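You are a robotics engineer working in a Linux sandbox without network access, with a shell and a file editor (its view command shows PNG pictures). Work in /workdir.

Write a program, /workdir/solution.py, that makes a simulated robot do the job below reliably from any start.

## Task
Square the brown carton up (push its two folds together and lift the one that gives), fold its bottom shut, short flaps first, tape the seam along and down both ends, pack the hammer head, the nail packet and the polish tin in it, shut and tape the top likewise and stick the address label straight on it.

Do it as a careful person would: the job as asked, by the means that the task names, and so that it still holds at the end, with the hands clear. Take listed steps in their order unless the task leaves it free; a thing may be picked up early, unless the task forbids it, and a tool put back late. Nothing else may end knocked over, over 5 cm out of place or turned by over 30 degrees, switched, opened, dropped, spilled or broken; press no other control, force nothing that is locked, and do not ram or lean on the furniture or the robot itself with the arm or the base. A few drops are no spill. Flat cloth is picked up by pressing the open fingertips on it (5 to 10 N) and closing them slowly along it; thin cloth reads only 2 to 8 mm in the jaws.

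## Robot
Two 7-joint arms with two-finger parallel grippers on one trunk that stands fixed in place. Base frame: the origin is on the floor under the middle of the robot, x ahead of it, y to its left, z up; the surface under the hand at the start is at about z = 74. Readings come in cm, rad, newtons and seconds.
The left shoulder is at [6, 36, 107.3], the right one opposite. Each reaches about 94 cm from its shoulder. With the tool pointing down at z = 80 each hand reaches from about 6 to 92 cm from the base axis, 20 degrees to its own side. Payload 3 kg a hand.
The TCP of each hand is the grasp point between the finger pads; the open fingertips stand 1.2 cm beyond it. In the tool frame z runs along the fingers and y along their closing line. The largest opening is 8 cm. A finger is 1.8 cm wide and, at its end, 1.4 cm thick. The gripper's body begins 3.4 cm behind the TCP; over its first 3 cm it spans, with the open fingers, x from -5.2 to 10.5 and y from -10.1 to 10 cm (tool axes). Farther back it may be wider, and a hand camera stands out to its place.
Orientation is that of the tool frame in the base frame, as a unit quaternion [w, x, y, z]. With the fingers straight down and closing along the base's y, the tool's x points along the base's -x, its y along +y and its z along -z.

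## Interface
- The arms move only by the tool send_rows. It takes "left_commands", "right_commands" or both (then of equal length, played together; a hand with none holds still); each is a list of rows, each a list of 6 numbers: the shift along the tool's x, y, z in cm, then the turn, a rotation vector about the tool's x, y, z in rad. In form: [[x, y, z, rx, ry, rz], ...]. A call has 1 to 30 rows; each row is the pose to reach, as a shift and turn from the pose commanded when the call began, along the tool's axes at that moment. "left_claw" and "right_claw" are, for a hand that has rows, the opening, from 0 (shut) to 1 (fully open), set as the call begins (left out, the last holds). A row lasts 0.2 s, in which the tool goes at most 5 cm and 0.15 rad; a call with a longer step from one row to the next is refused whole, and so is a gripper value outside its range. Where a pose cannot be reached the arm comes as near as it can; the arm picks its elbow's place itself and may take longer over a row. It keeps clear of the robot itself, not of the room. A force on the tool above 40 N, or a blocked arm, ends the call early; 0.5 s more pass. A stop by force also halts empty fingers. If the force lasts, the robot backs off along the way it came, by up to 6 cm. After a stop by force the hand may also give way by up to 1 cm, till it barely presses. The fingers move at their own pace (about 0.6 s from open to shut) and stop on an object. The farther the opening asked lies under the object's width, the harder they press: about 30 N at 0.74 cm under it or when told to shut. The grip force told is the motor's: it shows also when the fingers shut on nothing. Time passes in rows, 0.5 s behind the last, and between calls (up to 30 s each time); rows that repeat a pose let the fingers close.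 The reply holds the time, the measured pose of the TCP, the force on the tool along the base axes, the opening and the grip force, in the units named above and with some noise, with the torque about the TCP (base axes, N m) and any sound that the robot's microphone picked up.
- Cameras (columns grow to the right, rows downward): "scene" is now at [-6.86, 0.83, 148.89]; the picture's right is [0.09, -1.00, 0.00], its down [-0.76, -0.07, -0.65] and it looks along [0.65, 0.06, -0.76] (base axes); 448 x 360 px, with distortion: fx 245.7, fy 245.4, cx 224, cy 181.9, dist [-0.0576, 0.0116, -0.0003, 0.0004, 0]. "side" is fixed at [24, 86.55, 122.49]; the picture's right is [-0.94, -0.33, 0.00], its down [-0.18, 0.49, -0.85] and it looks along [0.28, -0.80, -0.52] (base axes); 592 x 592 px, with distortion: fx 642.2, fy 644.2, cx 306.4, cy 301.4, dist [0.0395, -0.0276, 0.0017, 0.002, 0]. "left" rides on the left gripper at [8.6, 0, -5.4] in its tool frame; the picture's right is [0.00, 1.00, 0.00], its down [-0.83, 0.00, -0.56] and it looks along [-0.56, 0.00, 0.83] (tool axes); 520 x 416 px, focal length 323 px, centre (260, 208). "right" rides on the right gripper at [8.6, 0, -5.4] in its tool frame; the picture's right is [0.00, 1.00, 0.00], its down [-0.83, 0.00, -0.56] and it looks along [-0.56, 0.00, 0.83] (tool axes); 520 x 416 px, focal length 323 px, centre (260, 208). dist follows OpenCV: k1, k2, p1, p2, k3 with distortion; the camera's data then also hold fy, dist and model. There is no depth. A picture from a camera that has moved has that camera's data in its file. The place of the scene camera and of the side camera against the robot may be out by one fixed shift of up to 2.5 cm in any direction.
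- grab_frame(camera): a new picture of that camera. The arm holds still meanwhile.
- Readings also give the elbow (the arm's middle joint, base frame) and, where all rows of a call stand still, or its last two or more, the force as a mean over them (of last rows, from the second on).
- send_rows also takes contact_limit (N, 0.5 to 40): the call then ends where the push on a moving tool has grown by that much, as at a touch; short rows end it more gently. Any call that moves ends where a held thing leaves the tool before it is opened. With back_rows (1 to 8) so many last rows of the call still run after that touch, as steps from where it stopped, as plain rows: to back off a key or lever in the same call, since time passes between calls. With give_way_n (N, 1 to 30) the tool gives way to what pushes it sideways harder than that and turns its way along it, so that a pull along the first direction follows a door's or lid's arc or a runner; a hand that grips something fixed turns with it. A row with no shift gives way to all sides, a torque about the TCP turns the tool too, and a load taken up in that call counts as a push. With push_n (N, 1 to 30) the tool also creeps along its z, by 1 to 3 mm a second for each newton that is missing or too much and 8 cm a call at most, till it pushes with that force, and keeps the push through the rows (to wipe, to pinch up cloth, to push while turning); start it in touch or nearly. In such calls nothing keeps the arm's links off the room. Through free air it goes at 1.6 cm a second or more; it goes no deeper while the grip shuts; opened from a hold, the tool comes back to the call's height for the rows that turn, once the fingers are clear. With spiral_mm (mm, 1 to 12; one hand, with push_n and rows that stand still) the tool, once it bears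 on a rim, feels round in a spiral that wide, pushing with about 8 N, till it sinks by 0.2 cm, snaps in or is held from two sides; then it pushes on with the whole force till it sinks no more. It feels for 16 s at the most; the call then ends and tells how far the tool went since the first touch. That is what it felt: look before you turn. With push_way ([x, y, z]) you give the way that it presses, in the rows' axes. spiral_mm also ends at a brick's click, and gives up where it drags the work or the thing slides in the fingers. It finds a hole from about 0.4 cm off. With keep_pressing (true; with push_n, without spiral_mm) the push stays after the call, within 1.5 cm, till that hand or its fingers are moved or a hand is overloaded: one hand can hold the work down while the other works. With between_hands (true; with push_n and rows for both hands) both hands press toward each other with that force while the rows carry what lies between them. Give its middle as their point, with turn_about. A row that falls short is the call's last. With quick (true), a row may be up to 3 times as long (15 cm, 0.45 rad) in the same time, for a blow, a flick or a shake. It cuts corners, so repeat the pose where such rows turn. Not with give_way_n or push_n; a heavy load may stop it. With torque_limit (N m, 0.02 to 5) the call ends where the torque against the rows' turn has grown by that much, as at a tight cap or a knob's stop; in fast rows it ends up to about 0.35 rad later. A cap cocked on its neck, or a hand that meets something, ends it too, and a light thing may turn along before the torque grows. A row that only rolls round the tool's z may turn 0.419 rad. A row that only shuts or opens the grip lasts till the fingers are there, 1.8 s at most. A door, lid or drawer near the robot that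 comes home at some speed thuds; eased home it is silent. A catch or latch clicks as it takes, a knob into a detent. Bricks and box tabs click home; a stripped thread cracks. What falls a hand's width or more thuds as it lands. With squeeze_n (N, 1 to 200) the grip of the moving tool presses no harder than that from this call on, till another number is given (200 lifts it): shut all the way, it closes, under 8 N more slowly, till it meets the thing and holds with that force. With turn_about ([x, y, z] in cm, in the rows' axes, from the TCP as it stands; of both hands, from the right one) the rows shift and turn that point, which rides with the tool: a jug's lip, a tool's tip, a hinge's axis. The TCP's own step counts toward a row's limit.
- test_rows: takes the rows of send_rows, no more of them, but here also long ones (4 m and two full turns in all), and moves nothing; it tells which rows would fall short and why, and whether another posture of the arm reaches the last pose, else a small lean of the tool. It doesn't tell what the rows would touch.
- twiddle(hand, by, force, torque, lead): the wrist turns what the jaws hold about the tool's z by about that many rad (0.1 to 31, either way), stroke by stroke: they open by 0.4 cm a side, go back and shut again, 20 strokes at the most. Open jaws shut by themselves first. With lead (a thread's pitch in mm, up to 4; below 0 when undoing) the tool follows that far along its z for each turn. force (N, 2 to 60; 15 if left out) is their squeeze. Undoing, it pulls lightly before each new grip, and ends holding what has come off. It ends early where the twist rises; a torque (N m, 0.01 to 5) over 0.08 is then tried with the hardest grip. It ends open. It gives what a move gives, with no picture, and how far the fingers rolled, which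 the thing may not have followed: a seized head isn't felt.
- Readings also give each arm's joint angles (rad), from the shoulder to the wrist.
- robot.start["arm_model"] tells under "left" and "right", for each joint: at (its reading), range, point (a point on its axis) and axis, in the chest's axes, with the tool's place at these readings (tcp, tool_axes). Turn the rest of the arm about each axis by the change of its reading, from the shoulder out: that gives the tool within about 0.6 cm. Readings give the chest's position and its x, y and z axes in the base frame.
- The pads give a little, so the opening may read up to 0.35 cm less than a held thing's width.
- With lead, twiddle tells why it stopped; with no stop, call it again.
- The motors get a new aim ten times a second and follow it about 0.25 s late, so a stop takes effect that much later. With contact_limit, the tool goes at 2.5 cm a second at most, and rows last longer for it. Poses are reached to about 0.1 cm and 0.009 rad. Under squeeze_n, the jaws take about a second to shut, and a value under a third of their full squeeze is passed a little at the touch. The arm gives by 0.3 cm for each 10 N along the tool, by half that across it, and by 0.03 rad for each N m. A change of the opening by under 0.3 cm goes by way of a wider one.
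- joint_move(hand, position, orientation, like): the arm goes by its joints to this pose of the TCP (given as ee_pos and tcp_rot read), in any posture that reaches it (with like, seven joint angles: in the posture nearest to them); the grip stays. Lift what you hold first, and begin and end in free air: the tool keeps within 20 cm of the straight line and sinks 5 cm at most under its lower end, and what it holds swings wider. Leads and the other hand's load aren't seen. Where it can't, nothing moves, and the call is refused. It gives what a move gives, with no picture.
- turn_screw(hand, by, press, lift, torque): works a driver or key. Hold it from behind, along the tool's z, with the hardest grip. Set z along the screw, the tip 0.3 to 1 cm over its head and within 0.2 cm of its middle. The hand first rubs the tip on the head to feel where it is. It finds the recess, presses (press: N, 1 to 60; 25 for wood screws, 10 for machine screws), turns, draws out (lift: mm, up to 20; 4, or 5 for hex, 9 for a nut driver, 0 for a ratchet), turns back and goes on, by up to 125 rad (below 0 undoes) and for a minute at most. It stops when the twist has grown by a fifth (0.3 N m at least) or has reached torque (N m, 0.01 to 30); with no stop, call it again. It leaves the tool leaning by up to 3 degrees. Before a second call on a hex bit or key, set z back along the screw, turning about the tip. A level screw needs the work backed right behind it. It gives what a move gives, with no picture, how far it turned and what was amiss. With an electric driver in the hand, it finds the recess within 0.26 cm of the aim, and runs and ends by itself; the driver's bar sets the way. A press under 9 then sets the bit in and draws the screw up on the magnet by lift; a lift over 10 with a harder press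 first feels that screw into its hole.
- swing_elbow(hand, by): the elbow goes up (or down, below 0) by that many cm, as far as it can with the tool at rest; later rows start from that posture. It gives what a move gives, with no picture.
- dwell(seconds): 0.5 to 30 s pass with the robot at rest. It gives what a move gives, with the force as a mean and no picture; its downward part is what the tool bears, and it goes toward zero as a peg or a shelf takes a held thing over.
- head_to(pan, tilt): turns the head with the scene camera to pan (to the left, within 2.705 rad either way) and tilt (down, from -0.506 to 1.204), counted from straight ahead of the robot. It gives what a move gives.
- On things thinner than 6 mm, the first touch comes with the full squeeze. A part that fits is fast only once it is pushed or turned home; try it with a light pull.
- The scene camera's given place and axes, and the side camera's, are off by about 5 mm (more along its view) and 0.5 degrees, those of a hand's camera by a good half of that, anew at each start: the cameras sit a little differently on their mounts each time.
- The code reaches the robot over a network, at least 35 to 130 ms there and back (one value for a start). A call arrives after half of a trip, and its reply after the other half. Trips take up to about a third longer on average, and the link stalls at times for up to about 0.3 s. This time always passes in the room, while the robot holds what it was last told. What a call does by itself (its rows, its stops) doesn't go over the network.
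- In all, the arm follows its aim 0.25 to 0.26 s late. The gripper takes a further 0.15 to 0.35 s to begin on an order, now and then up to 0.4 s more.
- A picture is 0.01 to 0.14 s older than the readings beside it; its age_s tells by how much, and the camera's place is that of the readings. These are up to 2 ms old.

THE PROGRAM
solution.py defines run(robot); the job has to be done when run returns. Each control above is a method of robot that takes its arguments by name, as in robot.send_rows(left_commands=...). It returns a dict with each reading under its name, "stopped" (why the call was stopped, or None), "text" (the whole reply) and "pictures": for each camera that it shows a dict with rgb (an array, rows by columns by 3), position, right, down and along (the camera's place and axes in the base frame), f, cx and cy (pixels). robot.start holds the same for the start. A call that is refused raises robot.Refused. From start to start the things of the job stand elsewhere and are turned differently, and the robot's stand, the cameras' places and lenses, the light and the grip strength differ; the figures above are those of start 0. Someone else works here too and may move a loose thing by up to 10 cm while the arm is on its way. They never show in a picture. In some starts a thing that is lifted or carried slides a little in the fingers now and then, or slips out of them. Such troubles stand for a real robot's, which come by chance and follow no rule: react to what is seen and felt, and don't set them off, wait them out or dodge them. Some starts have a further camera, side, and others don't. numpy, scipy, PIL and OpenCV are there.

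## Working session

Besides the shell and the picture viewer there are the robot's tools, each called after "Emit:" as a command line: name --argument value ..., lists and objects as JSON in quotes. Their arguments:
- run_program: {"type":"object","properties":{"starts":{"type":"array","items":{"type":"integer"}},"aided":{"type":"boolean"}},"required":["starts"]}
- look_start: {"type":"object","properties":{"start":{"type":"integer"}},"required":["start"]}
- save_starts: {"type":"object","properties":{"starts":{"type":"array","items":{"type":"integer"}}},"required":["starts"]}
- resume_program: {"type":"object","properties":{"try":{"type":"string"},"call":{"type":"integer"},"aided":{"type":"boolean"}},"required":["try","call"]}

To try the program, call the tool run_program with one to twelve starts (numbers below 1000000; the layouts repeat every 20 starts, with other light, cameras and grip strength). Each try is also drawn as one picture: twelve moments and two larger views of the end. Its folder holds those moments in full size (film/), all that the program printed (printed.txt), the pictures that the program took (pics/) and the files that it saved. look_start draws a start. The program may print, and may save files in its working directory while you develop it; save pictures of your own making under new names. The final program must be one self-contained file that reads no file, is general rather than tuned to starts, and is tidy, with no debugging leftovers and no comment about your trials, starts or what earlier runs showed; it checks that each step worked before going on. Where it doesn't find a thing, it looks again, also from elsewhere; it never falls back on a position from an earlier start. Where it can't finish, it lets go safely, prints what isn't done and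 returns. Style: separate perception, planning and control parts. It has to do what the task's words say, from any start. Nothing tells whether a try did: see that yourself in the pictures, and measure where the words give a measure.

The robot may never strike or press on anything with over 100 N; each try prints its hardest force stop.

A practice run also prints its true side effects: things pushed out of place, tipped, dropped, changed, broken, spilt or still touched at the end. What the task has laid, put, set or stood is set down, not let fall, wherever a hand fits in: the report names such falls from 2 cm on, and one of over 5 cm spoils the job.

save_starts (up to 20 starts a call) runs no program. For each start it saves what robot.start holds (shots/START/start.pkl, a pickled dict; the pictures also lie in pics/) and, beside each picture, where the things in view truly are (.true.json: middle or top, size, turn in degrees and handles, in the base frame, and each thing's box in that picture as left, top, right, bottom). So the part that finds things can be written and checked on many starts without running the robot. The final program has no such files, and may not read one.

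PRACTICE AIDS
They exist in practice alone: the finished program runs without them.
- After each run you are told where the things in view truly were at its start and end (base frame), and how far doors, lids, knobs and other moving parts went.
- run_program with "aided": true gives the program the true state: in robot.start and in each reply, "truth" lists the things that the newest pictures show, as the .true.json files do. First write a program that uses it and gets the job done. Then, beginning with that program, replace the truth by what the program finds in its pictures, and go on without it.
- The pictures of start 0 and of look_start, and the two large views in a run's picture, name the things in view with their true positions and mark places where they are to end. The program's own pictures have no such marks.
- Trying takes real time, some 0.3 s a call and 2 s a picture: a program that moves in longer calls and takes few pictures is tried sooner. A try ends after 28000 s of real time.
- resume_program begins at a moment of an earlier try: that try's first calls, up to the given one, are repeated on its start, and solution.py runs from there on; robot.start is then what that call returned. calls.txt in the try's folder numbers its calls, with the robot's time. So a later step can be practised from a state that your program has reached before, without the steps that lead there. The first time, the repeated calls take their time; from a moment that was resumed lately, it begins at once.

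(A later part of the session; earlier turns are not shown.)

```bash
cd /workdir; cat src/d_planning.py
```

```text
# ======================================================================================================
# Planning: poses in the carton's frame, unless a function says otherwise
# ======================================================================================================

LYING_PLACE, STANDING_PLACE = vec(0, -3, 0), vec(4, -3, 0)      # from where the carton lay flat
HEADROOM, CARRY_HEIGHT = 9.0, 15.0
# Viewpoints for both hands: x, y from the middle, z, heading, tilt.
SURVEY = ((42, 26, 46, 0, 0), (48, 22, 46, 0, 12), (44, 30, 42, 55, 36), (66, 28, 45, 105, 25))
SECOND_SURVEY = ((44, 46, 44, 10, 14), (62, 42, 46, 20, 22), (40, 21, 50, 25, 22))
PACKING = {HAMMER: (3.5, 2.7, 0), PACKET: (3.3, -2.0, 0), TIN: (-4.0, -0.5, 180)}   # x, y and yaw of the hand


def viewpoint(eye, heading, tilt):
    """Pose that puts the hand's camera at eye, looking toward a heading at a tilt from the vertical."""
    axes = rot(EZ, heading) @ rot(EY, CAMERA_TILT - tilt) @ upright()
    return np.asarray(eye, float) - axes @ CAMERA_AT, axes


def survey_poses(x, aside, z, heading, tilt):
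    return {hand: viewpoint((x, side * aside, z), -side * heading, tilt) for hand, side in SIDE.items()}


def lookout_frame(site):
    return Frame(np.maximum(site.origin, (47, -np.inf, 0)))


def lookout_poses():
    """Two views from opposite corners that show all four walls."""
    return {hand: viewpoint(eye, bearing(-eye), 42) for hand, eye in (('left', vec(-9, 24, 37)), ('right', vec(13, -24, 37)))}


def end_viewpoints(stance):
    """The left hand's view of the far end and the right hand's view of the near end."""
    eyes = {hand: vec(21 * side, 17 * side, stance.top + 19) for hand, side in SIDE.items()}
    return {hand: viewpoint(eyes[hand], bearing(END * SIDE[hand] * EX - eyes[hand]), tilt) for hand, tilt in (('left', 22), ('right', 36))}


def easiest_yaw(hand, pose):
    """The yaw at which the wrist is in the middle of its range, for a pose's place and tilt (base frame)."""
    return bearing(pose[0] - SHOULDER[hand]) - SIDE[hand] * np.interp(np.linalg.norm(tilt_and_yaw(pose[1])[0]), (20, 55), (43, -10))


def wrist_turn(hand, pose):
    return wrap(tilt_and_yaw(pose[1])[1] - easiest_yaw(hand, pose))


def travel_way(hand, start, goal, height):
    """Poses (base frame) up to a height, across with the wrist turning within its range, and down to the goal."""
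    ends = [vec(*pose[0][:2], max(pose[0][2], height)) for pose in (start, goal)]
    tilts = [tilt_and_yaw(pose[1])[0] for pose in (start, goal)]
    yaws = [easiest_yaw(hand, pose) + wrist_turn(hand, pose) for pose in (start, goal)]

    def blend(pair, share):
        return pair[0] + (pair[1] - pair[0]) * share

    return [(blend(ends, t), rot(blend(tilts, t), 1.0) @ upright(blend(yaws, t))) for t in (0, 1 / 3, 2 / 3, 1)] + [goal]


# ---- squaring up

OPENING = np.array([
    # wall angle, tilt of the lower wall, its shift, left lean, right lean, how far the fold lies up the right fingers, squeeze
    (7, 0, 0, 8, -4, 0.5, 0.72), (14, 0, 0, 8, -2, 0.6, 0.6), (24, 0, 0, 8, 0, 0.7, 0.28), (30, 0, 0, 8, 0, 0.75, 0.22), (32, 0, -7, 8, 0, 0.75, 0.2),
    (50, 0, -10, 25, 0, 0.75, 0.15), (65, 0, -10, 45, 0, 0.9, 0.1), (80, 0, -10, 48, 0, 2, 0.1),
    (100, 18, -10, 60, 0, 2, 0.1), (134, 38.4, -10, 73, 13, 2, 0.1)])
FOLD_GIVE = 0.042       # cm that each hand and fold give for a newton
EASING = np.array([OPENING[-1], (101, 16, -10, 65, 5, 2, 0), (85, 10, -10, 60, 0, 2, 0)])


def fold_grip(gap, lift=0.0):
    """Fingertips at the flat carton's two folds, a gap from each."""
    return {'left': tip_at((0, FLAT_HALF + gap, 0.42 + lift), lean(-EY, 8, True), TIP_HALF),
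            'right': tip_at((0, -FLAT_HALF - gap, 0.35 + lift), lean(EY, -4, False), -TIP_HALF)}


def opening_poses(angle, tilt, shift, left_lean, right_lean, lag, squeeze):
    rise = angle - tilt
    along, normal = vec(0, -cos(rise), sin(rise)), vec(0, sin(rise), cos(rise))
    lower_fold = vec(0, FLAT_HALF - LENGTH + shift, 0.38)
    left_fold, right_fold = lower_fold + LENGTH * vec(0, cos(tilt), sin(tilt)), lower_fold + WIDTH * along
    raised = 2 * TIP_HALF * sin(min(left_lean, 48)) - np.interp(angle, (7, 24), (0.22, 0.05))
    on_wall = max((raised - CARD * cos(rise)) / sin(rise), 0) * along + CARD * normal
    return {'left': tip_at(left_fold + vec(0, on_wall[1] - squeeze, raised), lean(-EY, left_lean, True), TIP_HALF),
            'right': tip_at(right_fold + vec(0, squeeze - CARD * sin(rise), 0), lean(EY, right_lean, False), -TIP_HALF, TIP_REACH - lag)}


def reopening_keys(angle, middle):
    """The keys for a carton that lies part open, with its middle at some y."""
    first = vec(*[np.interp(angle, OPENING[:, 0], column) for column in OPENING.T])
    first[2] = middle - WIDTH / 2 * (1 - cos(angle))
    return np.vstack([first, OPENING[OPENING[:, 0] > angle + 3]])


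def opening_way(keys):
    moments = []
    for first, second in zip(keys, keys[1:]):
        count = int(max(np.abs(second - first)[[0, 2, 3]] / (2, 1, 4))) + 1
        moments += [opening_poses(*key) for key in np.linspace(first, second, count + 1)[1:]]
    return together(*moments)


# ---- turning the carton over between the hands

def standing_grip(share, gap):
    """Fingertips on the short walls, from the carton's middle, at a share of the quarter turn that stands it up."""
    turn = rot(EY, 90 * share)
    return {hand: tip_at(turn @ vec(-1.8, side * (END + gap), 2.2), turn @ rot(EY, -43) @ lean(-side * EY, 58, True), TIP_HALF)
            for hand, side in SIDE.items()}


def overturning_grip(share, gap):
    """Fingertips on the long walls, from the carton's middle, at a share of the half turn; they roll on the walls to stay off the table."""
    turn, tilt = rot(EY, 180 * share), np.interp(share, (0, 0.2, 0.8, 1), (36, 72, 108, 128))
    edge = TIP_HALF * np.sign(tilt - 90)
    return {hand: tip_at(turn @ vec(0, side * (FLANK + gap), -1.3 - edge), turn @ lean(-side * EY, tilt, False), edge)
            for hand, side in SIDE.items()}


def held_at(frame, grip):
    return {hand: frame.pose(pose) for hand, pose in grip.items()}


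def flap_pinch(height):
    """The left hand astride the long flap on its side."""
    return vec(0, WIDTH / 2 + CARD / 2, BOTTOM_UP.long_hinge + height), upright()


# ---- folding flaps; reach is the contact's distance from the hinge

def on_flap(hinge, outward, angle, reach, axes, corners, face=1):
    """Pose in which the foremost of some fingertip corners (tool frame) touches a flap's outer (1) or inner (-1) face."""
    along, normal = flap_axes(outward, angle)
    corners = np.asarray(corners, float) @ axes.T
    depth = (CARD if face > 0 else 0) - face * (face * corners @ normal).min()
    return hinge + along * (reach - corners.mean(axis=0) @ along) + normal * depth, axes


TIP_EDGES = ((TIP_HALF, 0, TIP_REACH), (-TIP_HALF, 0, TIP_REACH))


def short_flap_poses(stance, angle, reach):
    """Each open hand folds a short flap with its inner finger: the bottom's with the seam across, the top's with it ahead."""
    poses = {}
    for hand, side in SIDE.items():
        outward, camera, tilt = (side * EX, side * EY, 5) if stance is UPRIGHT else (-side * EX, -EY, 15)
        axes = tool_axes(-outward * sin(tilt) - EZ * cos(tilt), camera)
        inner_tip = [(0, -np.sign(axes[:, 1] @ outward) * y, TIP_REACH) for y in (FULL_OPENING / 2, FULL_OPENING / 2 + FINGER)]
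        poses[hand] = on_flap(outward * LENGTH / 2 + EZ * stance.short_hinge, outward, angle, reach, axes, inner_tip)
    return poses


def long_hinge(stance, side, x=0.0):
    return vec(x, side * WIDTH / 2, stance.long_hinge)


def long_flap_poses(stance, angle, reach):
    """Both hands fold the long flaps near the far end, which leaves room for the left hand to straddle the seam."""
    return {hand: on_flap(long_hinge(stance, side, x), side * EY, angle, reach, lean(-side * EY, tilt, False), TIP_EDGES)
            for hand, side, x, tilt in (('left', 1, 2, 30), ('right', -1, 7.5, 45))}


def splaying_poses(angle, reach):
    tilt = np.interp(angle, (-120, -30), (10, 25))
    return {hand: on_flap(long_hinge(UPRIGHT, side), side * EY, angle, reach, lean(-side * EY, tilt, False), TIP_EDGES, -1)
            for hand, side in SIDE.items()}


def raising_poses(angle, reach):
    """The fingers wedge themselves under the spread flaps' edges and lean over as these rise."""
    tilt, upper_side = np.interp(angle, (-85, -40), (32, 55)), [(TIP_HALF, 0, TIP_REACH), (TIP_HALF, 0, TIP_REACH - 2)]
    return {hand: on_flap(long_hinge(UPRIGHT, side), side * EY, angle, reach, lean(-side * EY, tilt, True), upper_side)
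            for hand, side in SIDE.items()}


def holding_pose(height):
    """The open left hand reaches over its spread flap, with a finger on each short top flap."""
    return tip_at((0, 3.6, UPRIGHT.short_hinge + height), lean(-EY, 18, False), TIP_HALF)


STRADDLE_OPENING = 6.4


def straddling_pose(stance, angle, reach):
    """The left hand folds its flap with the outer finger, so that the other finger comes down across the seam."""
    return on_flap(long_hinge(stance, 1, -7), EY, angle, reach, lean(EX, 6, False), [(TIP_HALF, STRADDLE_OPENING / 2, TIP_REACH)])


def steadying_way(stance):
    """The left hand goes from astride the seam to a place on the lid beside the tape's way."""
    beside = tip_at((0, 5.6, stance.top), lean(-EY, 58, True), -TIP_HALF)
    astride = straddling_pose(stance, 90, 3.8)
    return [shifted(astride, by) for by in ((0, 0, 2), (0, 6, 2))] + [shifted(beside, by) for by in ((-6, 2, 2.5), (0, 0, 1.5), (0, 0, 0.4))]


# ---- taping

HANGING = np.column_stack([-EZ, EX, -EY])       # the gun's axes at tilt 0
FAR_TILT, TOP_TILT, EDGE_TILT, NEAR_TILT = 0.0, -5.0, -48.0, -68.0
TAPE_PRESSURE, MOST_GIVE, MOST_TWIST = 4.9, 1.0, 27.0
SLIDE = 0.022           # cm that the gun slides along its handle for each degree by which it is twisted in the fingers


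@dataclass(frozen=True)
class Seat:
    """How the gun sits in the fingers: how far it has slid out of them, and how far the hand is turned on past it."""
    slid: float = 0.0
    twist: float = 0.0

    def lever(self, tilt):
        """From the TCP to the roller; at tilt 0 the gun hangs straight down, and above 0 its handle leans toward +x."""
        return rot(EY, tilt) @ HANGING @ (ROLLER + self.slid * EX - GUN_GRIP[0])

    def pose(self, x, z, tilt, y=0.0):
        """The hand's pose that puts the roller at (x, y, z)."""
        return vec(x, y, z) - self.lever(tilt), rot(EY, tilt + self.twist) @ HANGING @ GUN_GRIP[1]

    def roller(self, pose):
        """The (x, z, tilt) of the roller for a pose of the hand."""
        tilt = -bearing(pose[1][[0, 2], 1]) - self.twist
        return *(pose[0] + self.lever(tilt))[[0, 2]], tilt


def roller_give(tilt):
    """How far (cm per N) the roller gives to an end wall: the wrist twists under the gun's lever."""
    return 0.03 + 0.12 * cos(tilt + 10) ** 2


def leg_end(stance):
    """Height at which the tape begins and ends; the two seams' legs do not meet."""
    return stance.top - 4.4


def taping_keys(stance):
    """The outline of the roller's way as (x, z, tilt, y): in from the right, down the far end, over the top, down the near end, out."""
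    x, top, low = END + ROLLER_RADIUS, stance.top, leg_end(stance)
    return [(x + 1.2, top + 4, FAR_TILT, -12), (x + 1.2, top + 2, FAR_TILT), (x + 1.2, low, FAR_TILT), (x, top + 1, TOP_TILT), (5, top + 1, TOP_TILT),
            (-END, top + 1, EDGE_TILT), (-x - 0.8, top, NEAR_TILT), (-x, low, NEAR_TILT), (-x - 1, low, -35),
            (-x - 2.5, low, -35), (-x - 2.5, top + 3, -30), (4, top + 4, -20, -4)]


def cutting_key(wall, z, tilt):
    """The gun tipped up on the near wall, with whichever of roller and blade is foremost on it."""
    return wall - max(ROLLER_RADIUS, 2.55 * cos(tilt) + 1.05 * sin(tilt)), z, tilt


# ---- labelling

LABEL_PLACE = vec(0, 3.7, UPRIGHT.top)
LABEL_PITCH, LABEL_ASIDE = 42.0, 1.2


def label_axes(pitch):
    """The left hand holding the label's end from behind and from the left, the label pointing along +x and down by a pitch."""
    return rot(EY, pitch) @ tool_axes(EX * cos(50) - EY * sin(50), -EY * cos(50) - EX * sin(50))


def label_scoop():
    """In the feeder's frame: the open fingers around the label's end, and the shut ones with that end bent up."""
    along, normal = rot(EY, LABEL_PITCH) @ EX, rot(EY, LABEL_PITCH) @ EZ
    held = vec(LABEL_ON_FEEDER - 1.5, LABEL_ASIDE, FEEDER_TOP) - 2.86 * along
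    return (held - 1.2 * normal + 0.65 * along, label_axes(LABEL_PITCH)), (held, label_axes(LABEL_PITCH))


def label_laying_pose(behind, above):
    """The left hand, behind and above the place of the label's far end."""
    return LABEL_PLACE + vec(4.5 - behind, LABEL_ASIDE, above), label_axes(45)


def label_pinning_pose(height):
    return tip_at(LABEL_PLACE + vec(3.1, -1.2, height), lean(EY, 25, False), TIP_HALF)


# ---- keeping clear

AMPLE_ROOM = 2.5
DRAG_OPENING = 0.6


def cloud(parts, spacing=1.4):
    """Points that fill boxes whose sides run along the axes."""
    return np.vstack([box(*[np.linspace(low, high, 2 + int((high - low) / spacing)) for low, high in zip(part.min(axis=0), part.max(axis=0))])
                      for part in parts])


def hand_points(pose, opening):
    return pose[0] + cloud(hand_boxes(opening)) @ pose[1].T


def thinned(points):
    return np.unique(np.round(points / 0.7), axis=0) * 0.7


class Obstacles:
    """Tells how far points keep from some parts."""

    def __init__(self, parts):
        self.faces = [np.unique(ConvexHull(part).equations.round(4), axis=0) for part in parts]

    def distances(self, points):
        nearest = np.full(points.shape[:-1], np.inf)
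        for faces in self.faces:
            nearest = np.minimum(nearest, (points @ faces[:, :3].T + faces[:, 3]).max(axis=-1))
        return nearest

    def clearance(self, points):
        return self.distances(points).min()


def ease(arm, frames, way, obstacles):
    """For each frame, how easy a way given in it is for an arm's joints and its wrist: 1 is ample, below 0 it is impossible."""
    room, wrists = arm.rehearse(frames, way)
    gap = np.minimum(obstacles.distances(wrists), wrists[..., 2] - TABLE_HEIGHT).min(axis=0) - Arm.WRIST_RADIUS
    return np.minimum(room / 0.25, gap / AMPLE_ROOM)


def inside_table(table, point):
    return cv2.pointPolygonTest(table, tuple(map(float, point[:2])), True)


class Work:
    """A part of the job, in its own frame: the hands' ways, the space that they and their loads pass, and where the carton stands."""

    def __init__(self, moves, loads, footprint):
        self.ways = [(hand, [lookout_poses()[hand], (vec(0, 18 * SIDE[hand], 28), upright()), shifted(way[0], 10 * EZ), *way])
                     for move in moves for hand, way in move.items()]
        points = np.vstack([hand_points(pose, 5) for move in moves for way in move.values() for pose in filled_in(way, 3.0, 0.2)] + loads)
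        self.space = thinned(points[(points[:, 2] < 9.5) | (points[:, 0] > 10 + 0.5 * points[:, 2])])
        self.low_space = self.space[self.space[:, 2] < 7]
        self.footprint = footprint

    def room(self, frame, obstacles, table):
        support = min(inside_table(table, corner) for corner in frame.to_base(self.footprint))
        return min(obstacles.clearance(frame.to_base(self.space)), support + 1)

    def best_frame(self, arms, obstacles, table, yaws, cost):
        """Where the work has most room both on the table and in the joints, and that room (1 is ample); cost(frame) tells good places apart."""
        frames = [Frame(vec(x, y, TABLE_HEIGHT), yaw) for x in range(36, 66, 3) for y in range(-6, 22, 3) for yaw in yaws]
        for refined in (False, True):
            room = np.minimum([self.room(frame, obstacles, table) / AMPLE_ROOM for frame in frames], 1)
            frames, room = zip(*[pair for pair in zip(frames, room) if pair[1] > room.max() - 1])
            reach = np.minimum(np.min([ease(arms[hand], frames, way, obstacles) for hand, way in self.ways], axis=0), 1.5)
            k = np.argmax(np.minimum(room, reach) + 0.2 * (room + reach) - [cost(frame) for frame in frames])
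            if refined:
                return frames[k], min(room[k], reach[k])
            frames = [Frame(frames[k].origin + (x, y, 0), frames[k].yaw + turn) for x, y, turn in box(range(-2, 3), range(-2, 3), (-2.5, 0, 2.5))]


def squaring_work():
    """From the flat carton to its short bottom flaps."""
    lying, standing = Frame(LYING_PLACE + FLANK * EZ), Frame(STANDING_PLACE + BOTTOM_UP.middle * EZ)
    moves = [together(fold_grip(1.1), *[opening_poses(*key) for key in OPENING]),
             together(held_at(lying, standing_grip(0, 2)), held_at(standing, standing_grip(1, 1.5))),
             together(*[held_at(Frame(STANDING_PLACE, -90), short_flap_poses(BOTTOM_UP, *key)) for key in ((-15, 5.5), (90, 3.3), (165, 3.2))])]
    tube = box((-TUBE_HALF, TUBE_HALF + STANDING_PLACE[0]), (-END - 3, END - 3), (0, 10))
    return Work(moves, [cloud(FLAT.parts), cloud([tube, tube * (0.8, 1, 0.5) + (0, -5, 2)])], box((-7, 11.5), (-17, 17), (0,)))


def seam_work():
    """From the long bottom flaps to the label."""
    moves, loads = [], []
    gun = (cloud(GUN.bulk) - GUN_GRIP[0]) @ GUN_GRIP[1]
    for stance in (BOTTOM_UP, UPRIGHT):
        folding = together(*[long_flap_poses(stance, *key) for key in ((-45, 6), (93, 4))])
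        taping = [Seat().pose(*key) for key in taping_keys(stance)]
        folding['left'] += [long_flap_poses(stance, -10, 8)['left'], straddling_pose(stance, -10, 8), *steadying_way(stance)]
        moves += [folding, {'right': taping}]
        loads += [position + gun @ axes.T for position, axes in taping]
    moves += [together(*[held_at(Frame(height * EZ), overturning_grip(*key)) for height, *key in (
                  (BOTTOM_UP.middle, 0, 1.5), (17.5, 0, 0), (17.5, 0.2, 0), (17, 0.5, 0), (16, 0.8, 0), (15, 1, 0), (UPRIGHT.middle, 1, 1))]),
              together(*[splaying_poses(*key) for key in ((10, 6), (-50, 4.2), (-110, 4.2), (-155, 4.2))]),
              together(*[raising_poses(*key) for key in ((SPREAD[0], 8), (SPREAD[0], 6.4), (-50, 6), (10, 5.5))]),
              together(*[short_flap_poses(UPRIGHT, *key) for key in ((-15, 5.5), (30, 4.5), (90, 3.3), (140, 3.2))]),
              {'left': [label_laying_pose(5.9, 8), label_laying_pose(7.8, 3.5)]}]
    loads += [cloud([box((-END, END), (-FLANK - 3, FLANK + 3), (0, 3)), box((-END, END), (-FLANK - FLAP, FLANK + FLAP), (5, 9))])]
    return Work(moves, loads, box((-END, END), (-FLANK, FLANK), (0,)))


def plan_slide(start, goal, fixed, loose, table):
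    """Frames that take the flat carton to a goal: straight, or by way of a place with room to turn it."""
    outline = cloud([box((-TUBE_HALF, TUBE_HALF), (y,), (1,)) for y in (-FLAT_HALF, FLAT_HALF)]
                    + [box((x,), (-FLAT_HALF, FLAT_HALF), (1,)) for x in (-TUBE_HALF, TUBE_HALF)])
    hindrances = ((10, Obstacles(fixed)), (1, Obstacles(loose)))

    def frames(stops):
        return [first.toward(second, share) for first, second in zip(stops, stops[1:])
                for share in np.linspace(0, 1, 2 + int(first.gap(second) + abs(second.yaw - first.yaw) / 3))[1:]]

    def cost(way):
        return sum(0.05 + max(0, 6 - inside_table(table, frame.origin)) ** 2
                   + sum(weight * max(0, 2 - obstacles.clearance(frame.to_base(outline))) ** 2 for weight, obstacles in hindrances) for frame in way)

    turning_places = [goal.origin + (x, y, 0) for x in range(-6, 9, 2) for y in range(-8, 9, 2)]
    way = min([frames([start, goal])] + [frames([start, Frame(place, start.yaw), Frame(place, goal.yaw), goal]) for place in turning_places], key=cost)
    return way, np.vstack([frame.to_base(cloud(FLAT.parts, 2.0)) for frame in way])


def sliding_poses(turn, height):
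    """Both hands on the flat carton, placed so that they keep side by side while it turns."""
    line = BASE.moved(turn=turn / 2)
    return {hand: line.pose(tip_at((0, side * 9, height), upright(-side * 90))) for hand, side in SIDE.items()}


def grasp_width(thing):
    return GUN_HANDLE if thing is GUN else thing.size[1]


def grasp_opening(thing):
    return min(grasp_width(thing) + 2.4, FULL_OPENING)


def overlooking(thing, pose, height):
    """The pose from which a hand sees a thing before it goes down to a pose."""
    return pose[0] + height * EZ, upright(tilt_and_yaw(pose[1])[1]) if thing is GUN else pose[1]


def plan_grasps(thing, places, obstacles, arms, spare=0.0):
    """For each place of a thing, the hand and its pose (base frame) for lifting it there with room to spare (cm), or None."""
    turns, pose = range(0, 360, 30 if thing is TIN else 180), (vec(0, 0, thing.size[2] - 0.4), upright())
    if thing is GUN:
        turns, pose, arms = (0,), GUN_GRIP, {'right': arms['right']}
    frames, points = [place.moved(turn=turn) for place in places for turn in turns], hand_points(pose, grasp_opening(thing))
    room = np.array([obstacles.clearance(frame.to_base(points)) for frame in frames])
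    options = [[] for _ in places]
    for hand, arm in arms.items():
        reach = ease(arm, frames, [shifted(pose, 16 * EZ), pose], obstacles)
        for k in np.flatnonzero((room > 0.5 + spare) & (reach > 0.35 + 0.3 * spare)):
            merit = min(room[k], 1.5) + 0.5 * min(reach[k], 2) + 0.01 * SIDE[hand] * frames[k].origin[1]
            options[k // len(turns)].append((merit, hand, frames[k].pose(pose)))
    return [max(found, key=lambda option: option[0])[1:] if found else None for found in options]


def dragging_holds(thing, top, obstacles, arms):
    """Hands and poses (base frame) with the fingertips on a thing's top (a frame), the upright and easy ones first."""
    turns, leans, holds = range(0, 360, 30), (0, 16, 30), []
    if thing is GUN:
        turns, leans, arms = (180,), (0,), {'right': arms['right']}
    frames = [top.moved(turn=turn) for turn in turns]
    for hand, degrees in itertools.product(arms, leans):
        pose = tip_at((0, 0, 0), lean(EX, degrees, True), -TIP_HALF * (degrees > 0))
        reach = ease(arms[hand], frames, [shifted(pose, 14 * EZ), pose], obstacles)
        holds += [(degrees / 30 - min(easy, 2), hand, frame.pose(pose)) for frame, easy in zip(frames, reach) if easy > 0.35]
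    return [hold[1:] for hold in sorted(holds, key=lambda hold: hold[0])]


def plan_drag(thing, place, obstacles, table, arms, good):
    """The hand, its pose (base frame) and the shortest shift that drags a thing to a place that good(places) accepts, or None."""
    def room(points, shift):
        return min(obstacles.clearance(points + step) for step in np.linspace(0, 1, 2 + int(np.linalg.norm(shift) / 2))[:, None] * shift)

    body, top = place.to_base(cloud(thing.bulk)), place.moved((0, 0, np.vstack(thing.bulk)[:, 2].max()))
    needed, holds = min(obstacles.clearance(body), 1.0) - 0.05, dragging_holds(thing, top, obstacles, arms)
    shifts = [distance * vec(cos(heading), sin(heading), 0) for distance in range(3, 27, 2) for heading in range(0, 360, 15)]
    shifts = [shift for shift in shifts if inside_table(table, place.origin + shift) > 5 and room(body, shift) > needed]
    for shift in itertools.compress(shifts, shifts and good([Frame(place.origin + shift, place.yaw) for shift in shifts])):
        for hand, pose in holds:
            if room(hand_points(pose, DRAG_OPENING), shift) > 0.7 and ease(arms[hand], [BASE], [pose, shifted(pose, shift)], obstacles)[0] > 0.35:
                return hand, pose, shift
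    return None
```

```bash
cd /workdir; cat src/c_perception.py; cat src/dev.py
```

```text
# ======================================================================================================
# Perception
# ======================================================================================================

@dataclass(frozen=True)
class View:
    """A hand camera's picture with the camera's place; the columns of axes are its right, down and along."""
    hand: str
    rgb: np.ndarray
    position: np.ndarray
    axes: np.ndarray
    focal: float
    centre: np.ndarray
    tint: np.ndarray = None     # log of red/green, green/blue and brightness, each against the table's
    valid: np.ndarray = None    # pixels that the fingers do not hide

    @staticmethod
    def of(hand, picture):
        axes = np.column_stack([picture[name] for name in ('right', 'down', 'along')])
        return View(hand, picture['rgb'], vec(*picture['position']), Rotation.from_matrix(axes).as_matrix(),
                    picture['f'], vec(picture['cx'], picture['cy']) - 0.5)

    def remounted(self, mount):
        """The view with its camera shifted (cm) and turned (degrees) in its own axes."""
        return replace(self, position=self.position + self.axes @ mount[:3], axes=self.axes @ rot(mount[3:], 1.0))

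    def project(self, points):
        local = (points - self.position) @ self.axes
        return self.centre + self.focal * local[..., :2] / np.maximum(local[..., 2:], 1.0)

    def rays(self, pixels):
        return unit(np.column_stack([(pixels - self.centre) / self.focal, np.ones(len(pixels))]) @ self.axes.T)

    def sample(self, image, points):
        """Values of an image where points (rows by columns by 3) are seen; zero outside the picture."""
        pixels = self.project(points).astype(np.float32)
        return cv2.remap(image.astype(np.float32), pixels[..., 0], pixels[..., 1], cv2.INTER_LINEAR)


def finger_free(shape):
    """Mask of the pixels that the open fingers leave free."""
    rows, columns = np.indices(shape[:2]) / vec(*shape[:2])[:, None, None]
    return ((rows < 0.66) | (np.abs(columns - 0.5) < 0.19)).astype(np.float32)


def calibrate_mounts(views, table):
    """Shift and turn of each hand's camera on its mount, such that features seen twice line up."""
    sift = cv2.SIFT_create(nfeatures=1500, contrastThreshold=0.012)
    features = [sift.detectAndCompute(cv2.cvtColor(view.rgb, cv2.COLOR_RGB2GRAY), finger_free(view.rgb.shape).astype(np.uint8))
                for view in views]
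    pairs = []
    for (i, (points_i, marks_i)), (j, (points_j, marks_j)) in itertools.combinations(enumerate(features), 2):
        if min(len(points_i), len(points_j)) < 2:
            continue
        matches = [m for m, second in cv2.BFMatcher().knnMatch(marks_i, marks_j, k=2) if m.distance < 0.8 * second.distance]
        if matches:
            pairs.append((i, j, np.array([points_i[m.queryIdx].pt for m in matches]) - 0.25,
                          np.array([points_j[m.trainIdx].pt for m in matches]) - 0.25))

    def misses(mounts):
        """For each match, by how much its two rays miss each other and at what height."""
        moved = [view.remounted(mounts[:6] if view.hand == 'left' else mounts[6:]) for view in views]
        gaps, heights = [], []
        for i, j, pixels_i, pixels_j in pairs:
            first, second, offset = moved[i].rays(pixels_i), moved[j].rays(pixels_j), moved[j].position - moved[i].position
            normal = np.cross(first, second)
            size = np.linalg.norm(normal, axis=1) + 1e-9
            gaps.append(normal @ offset / size)
            heights.append(moved[i].position[2] + first[:, 2] * np.sum(np.cross(offset, second) * normal, axis=1) / size ** 2)
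        return np.concatenate(gaps), np.concatenate(heights) - table

    mounts = np.zeros(12)
    if pairs:
        gaps, heights = misses(mounts)
        good = (np.abs(gaps) < 1.5) & (heights > -2.5) & (heights < 30)
        for scale in (0.3, 0.1, 0.05):
            mounts = optimize.least_squares(lambda m: np.r_[misses(m)[0][good], 0.15 * m], mounts, loss='cauchy', f_scale=scale).x
    return {'left': mounts[:6], 'right': mounts[6:]}


def log_colours(rgb):
    red, green, blue = np.log(cv2.GaussianBlur(rgb.astype(np.float32), (0, 0), 1.0) + 6).transpose(2, 0, 1)
    return np.dstack([red - green, green - blue, (red + green + blue) / 3])


def table_colour(views, table):
    """Log colour of the bare table: of the brown that one camera's views show there, the part that is less yellow than card."""
    ahead = np.dstack([*np.meshgrid(np.arange(45.0, 65), np.arange(-50.0, 60)), np.full((110, 20), table)])
    colours = np.vstack([view.sample(log_colours(view.rgb), ahead)[view.sample(finger_free(view.rgb.shape), ahead) > 0.99]
                         for view in views])
    brown = colours[np.abs(colours[:, 0] - np.median(colours[:, 0])) < 0.07]
    return np.median(brown[np.abs(brown[:, 1] - np.percentile(brown[:, 1], 20)) < 0.04], axis=0)


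class Cameras:
    """Knows how the hand cameras sit on their mounts and how the table looks to each."""

    def __init__(self, views, table):
        self.mounts = calibrate_mounts(views, table)
        self.table_colour = {hand: table_colour([view for view in views if view.hand == hand], table) for hand in SIDE}

    def develop(self, view):
        return replace(view.remounted(self.mounts[view.hand]), valid=finger_free(view.rgb.shape),
                       tint=log_colours(view.rgb) - self.table_colour[view.hand])


def ramp(values, against, certain):
    """Evidence that goes from -1 at one value to 1 at the other."""
    return np.clip(2 * (values - against) / (certain - against) - 1, -1, 1)


def evidence(view, colour):
    """How much each pixel speaks for a colour, from -1 to 1."""
    redness, yellowness, lightness = view.tint.transpose(2, 0, 1)
    warmth = redness + yellowness
    grey = ramp(warmth, -0.06, -0.25)
    if colour == 'blue':
        values = np.minimum(grey, cv2.dilate(ramp(warmth, -0.56, -0.72), np.ones((61, 61))))
    elif colour == 'white':
        values = cv2.morphologyEx(np.minimum(grey, ramp(lightness, 0.0, 0.5)), cv2.MORPH_CLOSE, np.ones((9, 9)))
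    else:
        values = {'grey': grey, 'wood': np.minimum(-grey, ramp(lightness, -1.2, -0.8)),
                  'red': ramp(redness - yellowness, 0.15, 0.45), 'card': ramp(yellowness, 0.015, 0.08)}[colour]
    return cv2.GaussianBlur(values.astype(np.float32), (0, 0), 1.2)


def fill_parts(shape, outlines):
    """Mask of the convex hulls of some sets of pixels."""
    mask = np.zeros(shape, np.uint8)
    for pixels in outlines:
        cv2.fillConvexPoly(mask, cv2.convexHull(np.rint(16 * np.clip(pixels, -2000, 2500)).astype(np.int32)), 1, shift=4)
    return mask


def silhouette(view, parts):
    return fill_parts(view.rgb.shape[:2], [view.project(part) for part in parts])


CELL = 0.5
PLAN = np.dstack(np.meshgrid(np.arange(10, 115, CELL), np.arange(-70, 85, CELL)))


def within(frame, reach):
    """The plan's cells near a frame."""
    return np.linalg.norm(PLAN - frame.origin[:2], axis=2) < reach


def on_table(table):
    """The plan's cells well inside the table's outline."""
    return cv2.erode(fill_parts(PLAN.shape[:2], [(table[:, 0] - PLAN[0, 0]) / CELL]), np.ones((9, 9))) > 0


def climb(score, guess, steps):
    """The parameters, from a guess on, at which a score is highest."""
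    simplex = guess + np.vstack([np.zeros(len(guess)), np.diag(steps)])
    return optimize.minimize(lambda p: -score(p), guess, method='Nelder-Mead',
                             options={'initial_simplex': simplex, 'xatol': 0.02, 'fatol': np.inf, 'maxfev': 50 * len(guess)}).x


class Search:
    """Looks for a shape of one colour in some views, disregarding what other, known parts cover."""

    def __init__(self, views, colour, known=()):
        self.views = views
        self.weights = [view.valid * (1 - cv2.dilate(silhouette(view, known), np.ones((5, 5)))) for view in views]
        self.maps = [evidence(view, colour) * weight for view, weight in zip(views, self.weights)]

    def at(self, points):
        """The evidence at points (rows by columns by 3); zero where no view shows them."""
        total = sum(view.sample(values, points) for view, values in zip(self.views, self.maps))
        return total / (0.3 + sum(view.sample(weight, points) for view, weight in zip(self.views, self.weights)))

    def plan(self, height):
        return self.at(np.dstack([PLAN, np.full(PLAN.shape[:2], height)])).astype(np.float32)

    def spots(self, parts, height, yaws, allowed):
        """For each yaw, the (x, y, yaw) among the allowed cells at which the parts' footprint stands out most at a height, and by how much."""
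        plan = self.plan(height)
        reach = int(np.linalg.norm(np.vstack(parts)[:, :2], axis=1).max() / CELL) + 5
        for yaw in yaws:
            inside = fill_parts((2 * reach + 1,) * 2, [(part @ rot(EZ, yaw).T)[:, :2] / CELL + reach for part in parts]).astype(np.float32)
            around = cv2.dilate(inside, np.ones((9, 9))) - inside
            response = np.where(allowed, cv2.filter2D(plan, -1, inside / inside.sum() - around / around.sum()), -9)
            yield vec(*PLAN[np.unravel_index(response.argmax(), response.shape)], yaw), response.max()

    def score(self, parts):
        return sum(np.vdot(silhouette(view, parts), values) for view, values in zip(self.views, self.maps))

    def fit(self, model, guess, steps):
        """The parameters, from a guess on, at which a model's silhouette covers the most evidence."""
        for share in (1.0, 0.4, 0.15):
            guess = climb(lambda p: self.score(model(p)), guess, share * vec(*steps))
        return guess

    def contrast(self, parts):
        """Mean evidence inside the silhouette less that around it: near 2 for a perfect match."""
        sums = np.zeros((2, 2))
        for view, values, weight in zip(self.views, self.maps, self.weights):
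            inside = silhouette(view, parts)
            for k, mask in enumerate((inside, cv2.dilate(inside, np.ones((21, 21))) - inside)):
                sums[k] += np.vdot(mask, values), np.vdot(mask, weight)
        inside, around = sums[:, 0] / (sums[:, 1] + 100)
        return inside - around


BOX_EDGES = np.array([(k, k | bit) for k in range(8) for bit in (1, 2, 4) if not k & bit])


def edge_pieces(boxes):
    """The first and the second ends of short pieces of some boxes' edges."""
    ends, shares = np.array(boxes)[:, BOX_EDGES].reshape(-1, 1, 2, 3), np.linspace(0.04, 0.96, 11)[:, None]
    points = ends[:, :, 0] + shares * (ends[:, :, 1] - ends[:, :, 0])
    return np.stack([points[:, :-1], points[:, 1:]]).reshape(2, -1, 3)


def hidden(points, eye, boxes):
    """Which points some boxes hide from an eye."""
    covered = np.zeros(len(points), bool)
    for corners in boxes:
        inverse = np.linalg.inv(corners[[4, 2, 1]] - corners[0])
        crossings = (vec(0.01, 0.99)[:, None, None] - (eye - corners[0]) @ inverse) / ((points - eye) @ inverse + 1e-9)
        covered |= crossings.min(axis=0).max(axis=1) < np.minimum(crossings.max(axis=0).min(axis=1), 1)
    return covered


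class Edges:
    """Tells how well the edges of some boxes, near a first place, lie on steps of brightness in views blurred by some pixels."""

    def __init__(self, views, boxes, known, blur):
        middles = edge_pieces(boxes).mean(axis=0)
        self.views = views
        self.slopes = [17 * np.hypot(blur, 1) * np.dstack(np.gradient(cv2.GaussianBlur(view.tint @ (0, -1, 1), (0, 0), blur))) for view in views]
        self.seen = [(view.sample(view.valid, middles[None])[0] > 0.99) & ~hidden(middles, view.position, [*boxes, *known]) for view in views]

    def score(self, boxes):
        """The share of the visible edges' length that shows."""
        pieces, shown, total = edge_pieces(boxes), 0, 1
        for view, slopes, seen in zip(self.views, self.slopes, self.seen):
            if seen.any():
                runs, slope = np.subtract(*view.project(pieces[:, seen])), view.sample(slopes, pieces[:, seen].mean(axis=0)[None])[0]
                lengths = np.linalg.norm(runs, axis=1) + 1e-6
                shown += lengths @ np.tanh(np.abs((slope * runs) @ (1, -1)) / lengths)
                total += lengths.sum()
        return shown / total


GOOD_CONTRAST, GOOD_CARTON = 0.95, 0.65


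def level_frame(parameters, level):
    return Frame(vec(*parameters[:2], level), wrap(parameters[2]))


def find_thing(thing, views, level, known, allowed):
    """The frame of a thing that stands on a level among the allowed cells, or None."""
    def model(parameters):
        return level_frame(parameters, level).place(thing.parts)

    def promise(parameters, response):
        return search.score(model(parameters)) * max(search.contrast(model(parameters)), 0.01) * max(response, 0.01)

    search = Search(views, thing.colour, known)
    height, yaws = (0, range(-30, 31, 10)) if thing is LEAFLET else (thing.size[2], range(0, thing.period, 8))
    guess, _ = max(search.spots(thing.parts, level + height, yaws, allowed), key=lambda spot: promise(*spot))
    found = search.fit(model, guess, (1, 1, 5))
    frame = level_frame(found, level)
    return frame if search.contrast(model(found)) > GOOD_CONTRAST and np.any(allowed & within(frame, CELL)) else None


def find_table(views, level):
    """Outline (x, y) of the part of the table that the views show."""
    wood = cv2.morphologyEx((Search(views, 'wood').plan(level) > 0.4).astype(np.uint8), cv2.MORPH_OPEN, np.ones((7, 7)))
    _, patches, stats, _ = cv2.connectedComponentsWithStats(wood)
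    largest = (patches == 1 + stats[1:, cv2.CC_STAT_AREA].argmax()).astype(np.uint8)
    without_overhangs = cv2.morphologyEx(largest, cv2.MORPH_OPEN, np.ones((41, 1)))
    return cv2.convexHull(PLAN[without_overhangs > 0].astype(np.float32))


def find_feeder(views, level, known, allowed):
    """The feeder's frame, with x along its label and away from the label's free end, or None."""
    body = find_thing(FEEDER, views, level, known, allowed)
    label = body and find_thing(LABEL, views, level + FEEDER_TOP, (), within(body, 6))
    if not label:
        return None
    yaw = label.yaw if label.to_local(body.origin)[0] > 0 else wrap(label.yaw + 180)
    return Frame(label.origin, yaw).moved((-LABEL_ON_FEEDER, 0, -FEEDER_TOP))


def find_flat(views, level, known, allowed, last=None):
    """The flat carton's frame, or None. Its last frame, or else the slots between its upper flaps, tell its ends apart."""
    frame = find_thing(FLAT, views, level, known, allowed)
    if frame is None:
        return None

    def slot_darkness(candidate):
        strips = candidate.to_base(box(np.r_[-10.5:-5.4:0.5, 5.5:10.6:0.5], np.arange(1.5, 4.6, 0.15), (1.0,)).reshape(22, -1, 3))
        seen = [view.sample(view.tint[..., 2], strips).mean(axis=0) for view in views if view.sample(view.valid, strips).min() > 0.99]
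        return np.mean([np.median(profile) - profile.min() for profile in seen]) if seen else 0.0

    frame = frame.nearest_turn(last, 180) if last else max((frame, Frame(frame.origin, wrap(frame.yaw + 180))), key=slot_darkness)
    search = Search(views, FLAT.colour, known)
    return level_frame(search.fit(lambda p: level_frame(p, level).place(FLAT.parts), vec(*frame.origin[:2], frame.yaw), (0.4, 0.4, 2)), level)


def fit_carton(views, guess, known):
    """The opened carton near a guess, and how well it fits. Its colour tells roughly where it is, and its edges exactly."""
    search, loose = Search(views, 'card', known), () if guess.bends == SHUT else guess.bends

    def carton(parameters):
        return replace(guess, frame=level_frame(parameters, guess.frame.origin[2]), bends=tuple(parameters[3:]) or guess.bends)

    def sharpened(parameters):
        def merit(p):
            return edges.score(carton(p).bulk) - 0.0015 * np.abs(p[3:] - loose).sum()

        for blur in (5, 2.5, 1):
            edges = Edges(views, carton(parameters).bulk, known, blur)
            parameters = climb(merit, parameters, blur * np.r_[0.15, 0.15, 0.7, [3] * len(loose)])
        return merit(parameters), carton(parameters)

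    place = vec(*guess.frame.origin[:2], guess.frame.yaw)
    rough = np.r_[search.fit(lambda p: carton(p).bulk, place, (3, 3, 8)), loose]
    starts = np.r_[place, loose], rough, search.fit(lambda p: carton(p).bulk, rough, (0.7, 0.7, 3) + (15,) * len(loose))
    merit, found = max(map(sharpened, starts), key=lambda fit: fit[0])
    return merit + 0.15 * search.contrast(found.bulk), found


def find_carton(views, guesses, known):
    """The opened carton in whichever of some states fits best, or None; in doubt, the first state."""
    fits = [fit_carton(views, guess, known) for guess in guesses]
    merit, found = max(fits, key=lambda fit: fit[0] + 0.03 * (fit is fits[0]))
    return found if merit > GOOD_CARTON else None


def coloured_area(views, colour, frame, half_length, half_width):
    """The area (square cm) that shows a colour in a level rectangle around a frame."""
    xs, ys = (np.arange(-half, half + 0.1, CELL) for half in (half_length, half_width))
    return CELL ** 2 * np.sum(Search(views, colour).at(frame.to_base(box(xs, ys, (0,)).reshape(len(xs), -1, 3))) > 0.3)


def taped_share(view, middle, across):
    """The share of some points on a strip's middle line at which it is warmer in colour than the card on both sides."""
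    def warmth(*offsets):
        return view.sample(view.tint @ (1, 1, 0), middle[:, None] + np.outer(offsets, across)).mean(axis=1)

    return np.mean(warmth(-1.2, -0.6, 0.6, 1.2) - warmth(-5, -4, 4, 5) > 0.12)


def measure_tape(view, carton, end):
    """In a view of the far (1) or the near (-1) end: the shares of that half of the seam and of its leg that tape covers."""
    frame, top = carton.frame, carton.stance.top
    strips = box(end * np.arange(0, 9.6, 0.5), (0,), (top,)), box((end * END,), (0,), top - np.arange(0.5, 4.1, 0.25))
    return [taped_share(view, frame.to_base(strip), frame.axes[:, 1]) for strip in strips]


# ---------------- dev harness (not part of the final file) ----------------
import pickle, base64, time, traceback, zlib
np.set_printoptions(precision=1, suppress=True, linewidth=200)
RANGE = np.array([[-2.9, -1.76, -2.9, 0.07, -2.9, -0.6, -3.6], [2.9, 1.76, 2.9, 3.07, 2.9, 3.1, 2.1]])
THINGS = {t.name: t for t in (HAMMER, PACKET, TIN, GUN, FEEDER, LABEL, LEAFLET, FLAT)}
def fs(f): return 'None' if f is None else '(%.1f,%.1f,%.1f)' % (*f.origin[:2], f.yaw)
class Tap:
    def __init__(s, robot, calls=0):
        s.r = robot; s.start = dict(robot.start); s.start.setdefault('pictures', {}); s.start.setdefault('arm_model', ARM_MODEL); s.Refused = robot.Refused; s.calls = calls; s.stage = '-'; s.f = open('log.txt', 'w')
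        s.truth = {}; s.shots = []; s.now = {}; s.job = None
    def log(s, *a): print(*a, file=s.f, flush=True)
    def __getattr__(s, name):
        fn = getattr(s.r, name)
        def call(**k):
            s.calls += 1
            try: rep = fn(**k)
            except Exception as e: s.log(s.calls, s.stage, name, 'REFUSED', e); raise
            if name == 'grab_frame':
                T = rep.get('truth') or []; T = T['things'] if isinstance(T, dict) else T
                s.now = {t['name']: t for t in T}; s.truth.update(s.now)
                s.shots.append(dict(call=s.calls, stage=s.stage, truth=s.now, state=pack_state(s.job))); pickle.dump(s.shots, open('shots.pkl', 'wb'))
                s.log(s.calls, s.stage, 'picture', k['camera']); return rep
            if 'left_ee_pos' not in rep: return rep
            notes = [l[:150] for l in rep['text'].split('\n') if not l.startswith(('time_s', 'left_', 'right_', 'chest', 'head pan', 'stops so far')) and 'joints allow' not in l]
            o = ''; K = s.job.carton.frame if s.job.carton else Frame(vec(0, 0, 74))
            for h in SIDE:
                if name == 'send_rows' and h + '_commands' not in k and np.linalg.norm(rep[h + '_ft_force']) < 2.5: continue
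                q = np.array(rep[h + '_joint angles']); m = np.minimum(q - RANGE[0], RANGE[1] - q)
                o += ' %s%s F%s T%.2f w%.2f%s' % (h[0].upper(), K.to_local(rep[h + '_ee_pos']), K.axes.T @ rep[h + '_ft_force'], np.linalg.norm(rep[h + '_ft_torque']), rep[h + '_grip_width'], ' LIM%s' % q if m.min() < 0.12 else '')
            s.log(s.calls, s.stage, name[:4], ''.join(x[0] for x in ('push_n', 'contact_limit') if x in k), o.replace('[ ', '[').replace('  ', ' '), rep['stopped'] or '', notes or '')
            return rep
        return call
    def angles(s):
        return ' '.join(sorted('%s=%.0f' % (''.join(w[0] for w in n.split()[2:]), t['now']) for n, t in s.truth.items() if 'now' in t))
    def true_carton(s):
        T = s.now
        for p, q in (('brown carton', 'brown carton back wall'), ('brown carton left wall', 'brown carton right wall')):
            if p in T and q in T:
                a, b = vec(*T[p]['centre']), vec(*T[q]['centre']); return '(%.1f,%.1f,%.1f)' % (*((a + b) / 2)[:2], wrap(bearing(a - b) + (90 if p == 'brown carton' else 0) + 45, 180) - 45)
def pack_state(j):
    f = lambda F: F and (F.origin.tolist(), float(F.yaw))
    if j.cameras is None: return None
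    return dict(mounts={h: m.tolist() for h, m in j.cameras.mounts.items()}, colour={h: m.tolist() for h, m in j.cameras.table_colour.items()}, table=None if j.table is None else j.table.tolist(), site=f(j.site),
                places={t.name: f(F) for t, F in j.places.items()}, carton=j.carton and (f(j.carton.frame), [float(b) for b in j.carton.bends], j.carton.stance and j.carton.stance.middle))
def unpack_state(j, S):
    f = lambda F: F and Frame(vec(*F[0]), F[1])
    j.cameras = Cameras.__new__(Cameras); j.cameras.mounts = {h: vec(*m) for h, m in S['mounts'].items()}; j.cameras.table_colour = {h: np.float32(m) for h, m in S['colour'].items()}
    j.table = S['table'] and np.float32(S['table']); j.site = f(S['site']); j.places = {THINGS[n]: f(F) for n, F in S['places'].items()}
    c = S['carton']; j.carton = c and Carton(f(c[0]), tuple(c[1]), {None: None, BOTTOM_UP.middle: BOTTOM_UP, UPRIGHT.middle: UPRIGHT}[c[2]])
class DevHands(Hands):
    def move(s, *a, **k):
        s.ROWS_PER_CALL = FILM[1] if s.robot.stage in FILM[0] and 'limits' not in k else 30
        return super().move(*a, **k)
    def _rows(s, hand, poses):
        if s.ROWS_PER_CALL < 30 and s.robot.calls != getattr(s, 'filmed', 0): s.robot.grab_frame(camera=FILM[2]); s.filmed = s.robot.calls
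        return super()._rows(hand, poses)
    def _paths(s, ways, *a):
        paths = super()._paths(ways, *a); n = len(next(iter(paths.values()))); worst = 99; room = 99
        fixed = Obstacles([p for t, F in s.job.places.items() if t in (LEAFLET, FEEDER) for p in F.place(t.bulk)])
        for k in sorted(set(range(0, n, 3)) | {n - 1}):
            P = {h: paths[h][k] if h in paths else s.aim[h] for h in SIDE}
            if np.linalg.norm(P['left'][0] - P['right'][0]) < 40:
                worst = min(worst, Obstacles([P['left'][0] + b @ P['left'][1].T for b in hand_boxes(s.width('left'))]).clearance(hand_points(P['right'], s.width('right'))))
            for h in paths: room = min(room, fixed.clearance(hand_points(P[h], s.width(h))))
        if worst < 3 or room < 1.5: s.robot.log('      near: hands %.1f fixed %.1f' % (worst, room))
        return paths
class DevJob(Job):
    def note(s, *a): s.tap.log('   NOTE', *a); print(*a)
    def find(s, thing, views, reach=None):
        r = super().find(thing, views, reach); T = [t for n, t in s.tap.truth.items() if n.endswith(thing.name)]
        s.tap.log('   found', thing.name, fs(r), [(t['centre'][:2], t['yaw'], t.get('tilt')) for t in T] if thing is not FLAT else ''); return r
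    def persist(s, name, step, recover):
        def logged(f):
            def g():
                try: return f()
                except Trouble as trouble:
                    s.tap.log('   TROUBLE', str(trouble)[:200], [f.name for f in traceback.extract_tb(trouble.__traceback__)][1:]); print('call', s.tap.calls, end=' '); s.troubles += 1
                    if s.troubles >= TRIES: print(name, str(trouble)[:200]); raise StopIteration
                    raise
            return g
        return super().persist(name, logged(step), logged(recover))
    troubles = 0
    def look_at_carton(s, *a):
        try: return super().look_at_carton(*a)
        finally: s.tap.log('   carton', s.carton and fs(s.carton.frame), s.carton and np.round(s.carton.bends), 'true', s.tap.true_carton(), s.tap.angles())
def run(robot):
    tap = Tap(robot, RESUME['call'] if RESUME else 0); job = tap.job = DevJob(tap); job.tap = tap; states = {}; job.hands = DevHands(tap); job.hands.job = job
    if RESUME: unpack_state(job, RESUME['state'])
    steps = job.steps(); steps.insert(1, ('-', lambda: None))
    for k, (name, step) in enumerate(steps):
        if k < (RESUME['step'] if RESUME else 0) or k > LAST: continue
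        tap.stage = 's%d' % k; tap.log('==', k, name, 'site', fs(job.site)); states[k] = dict(step=k, call=tap.calls, state=pack_state(job)); pickle.dump(states, open('states.pkl', 'wb'))
        try: job.persist(name, step, job.recover)
        except (StopIteration, Trouble): return
    states[k + 1] = dict(step=k + 1, call=tap.calls, state=pack_state(job)); pickle.dump(states, open('states.pkl', 'wb')); print('done', tap.calls)
```

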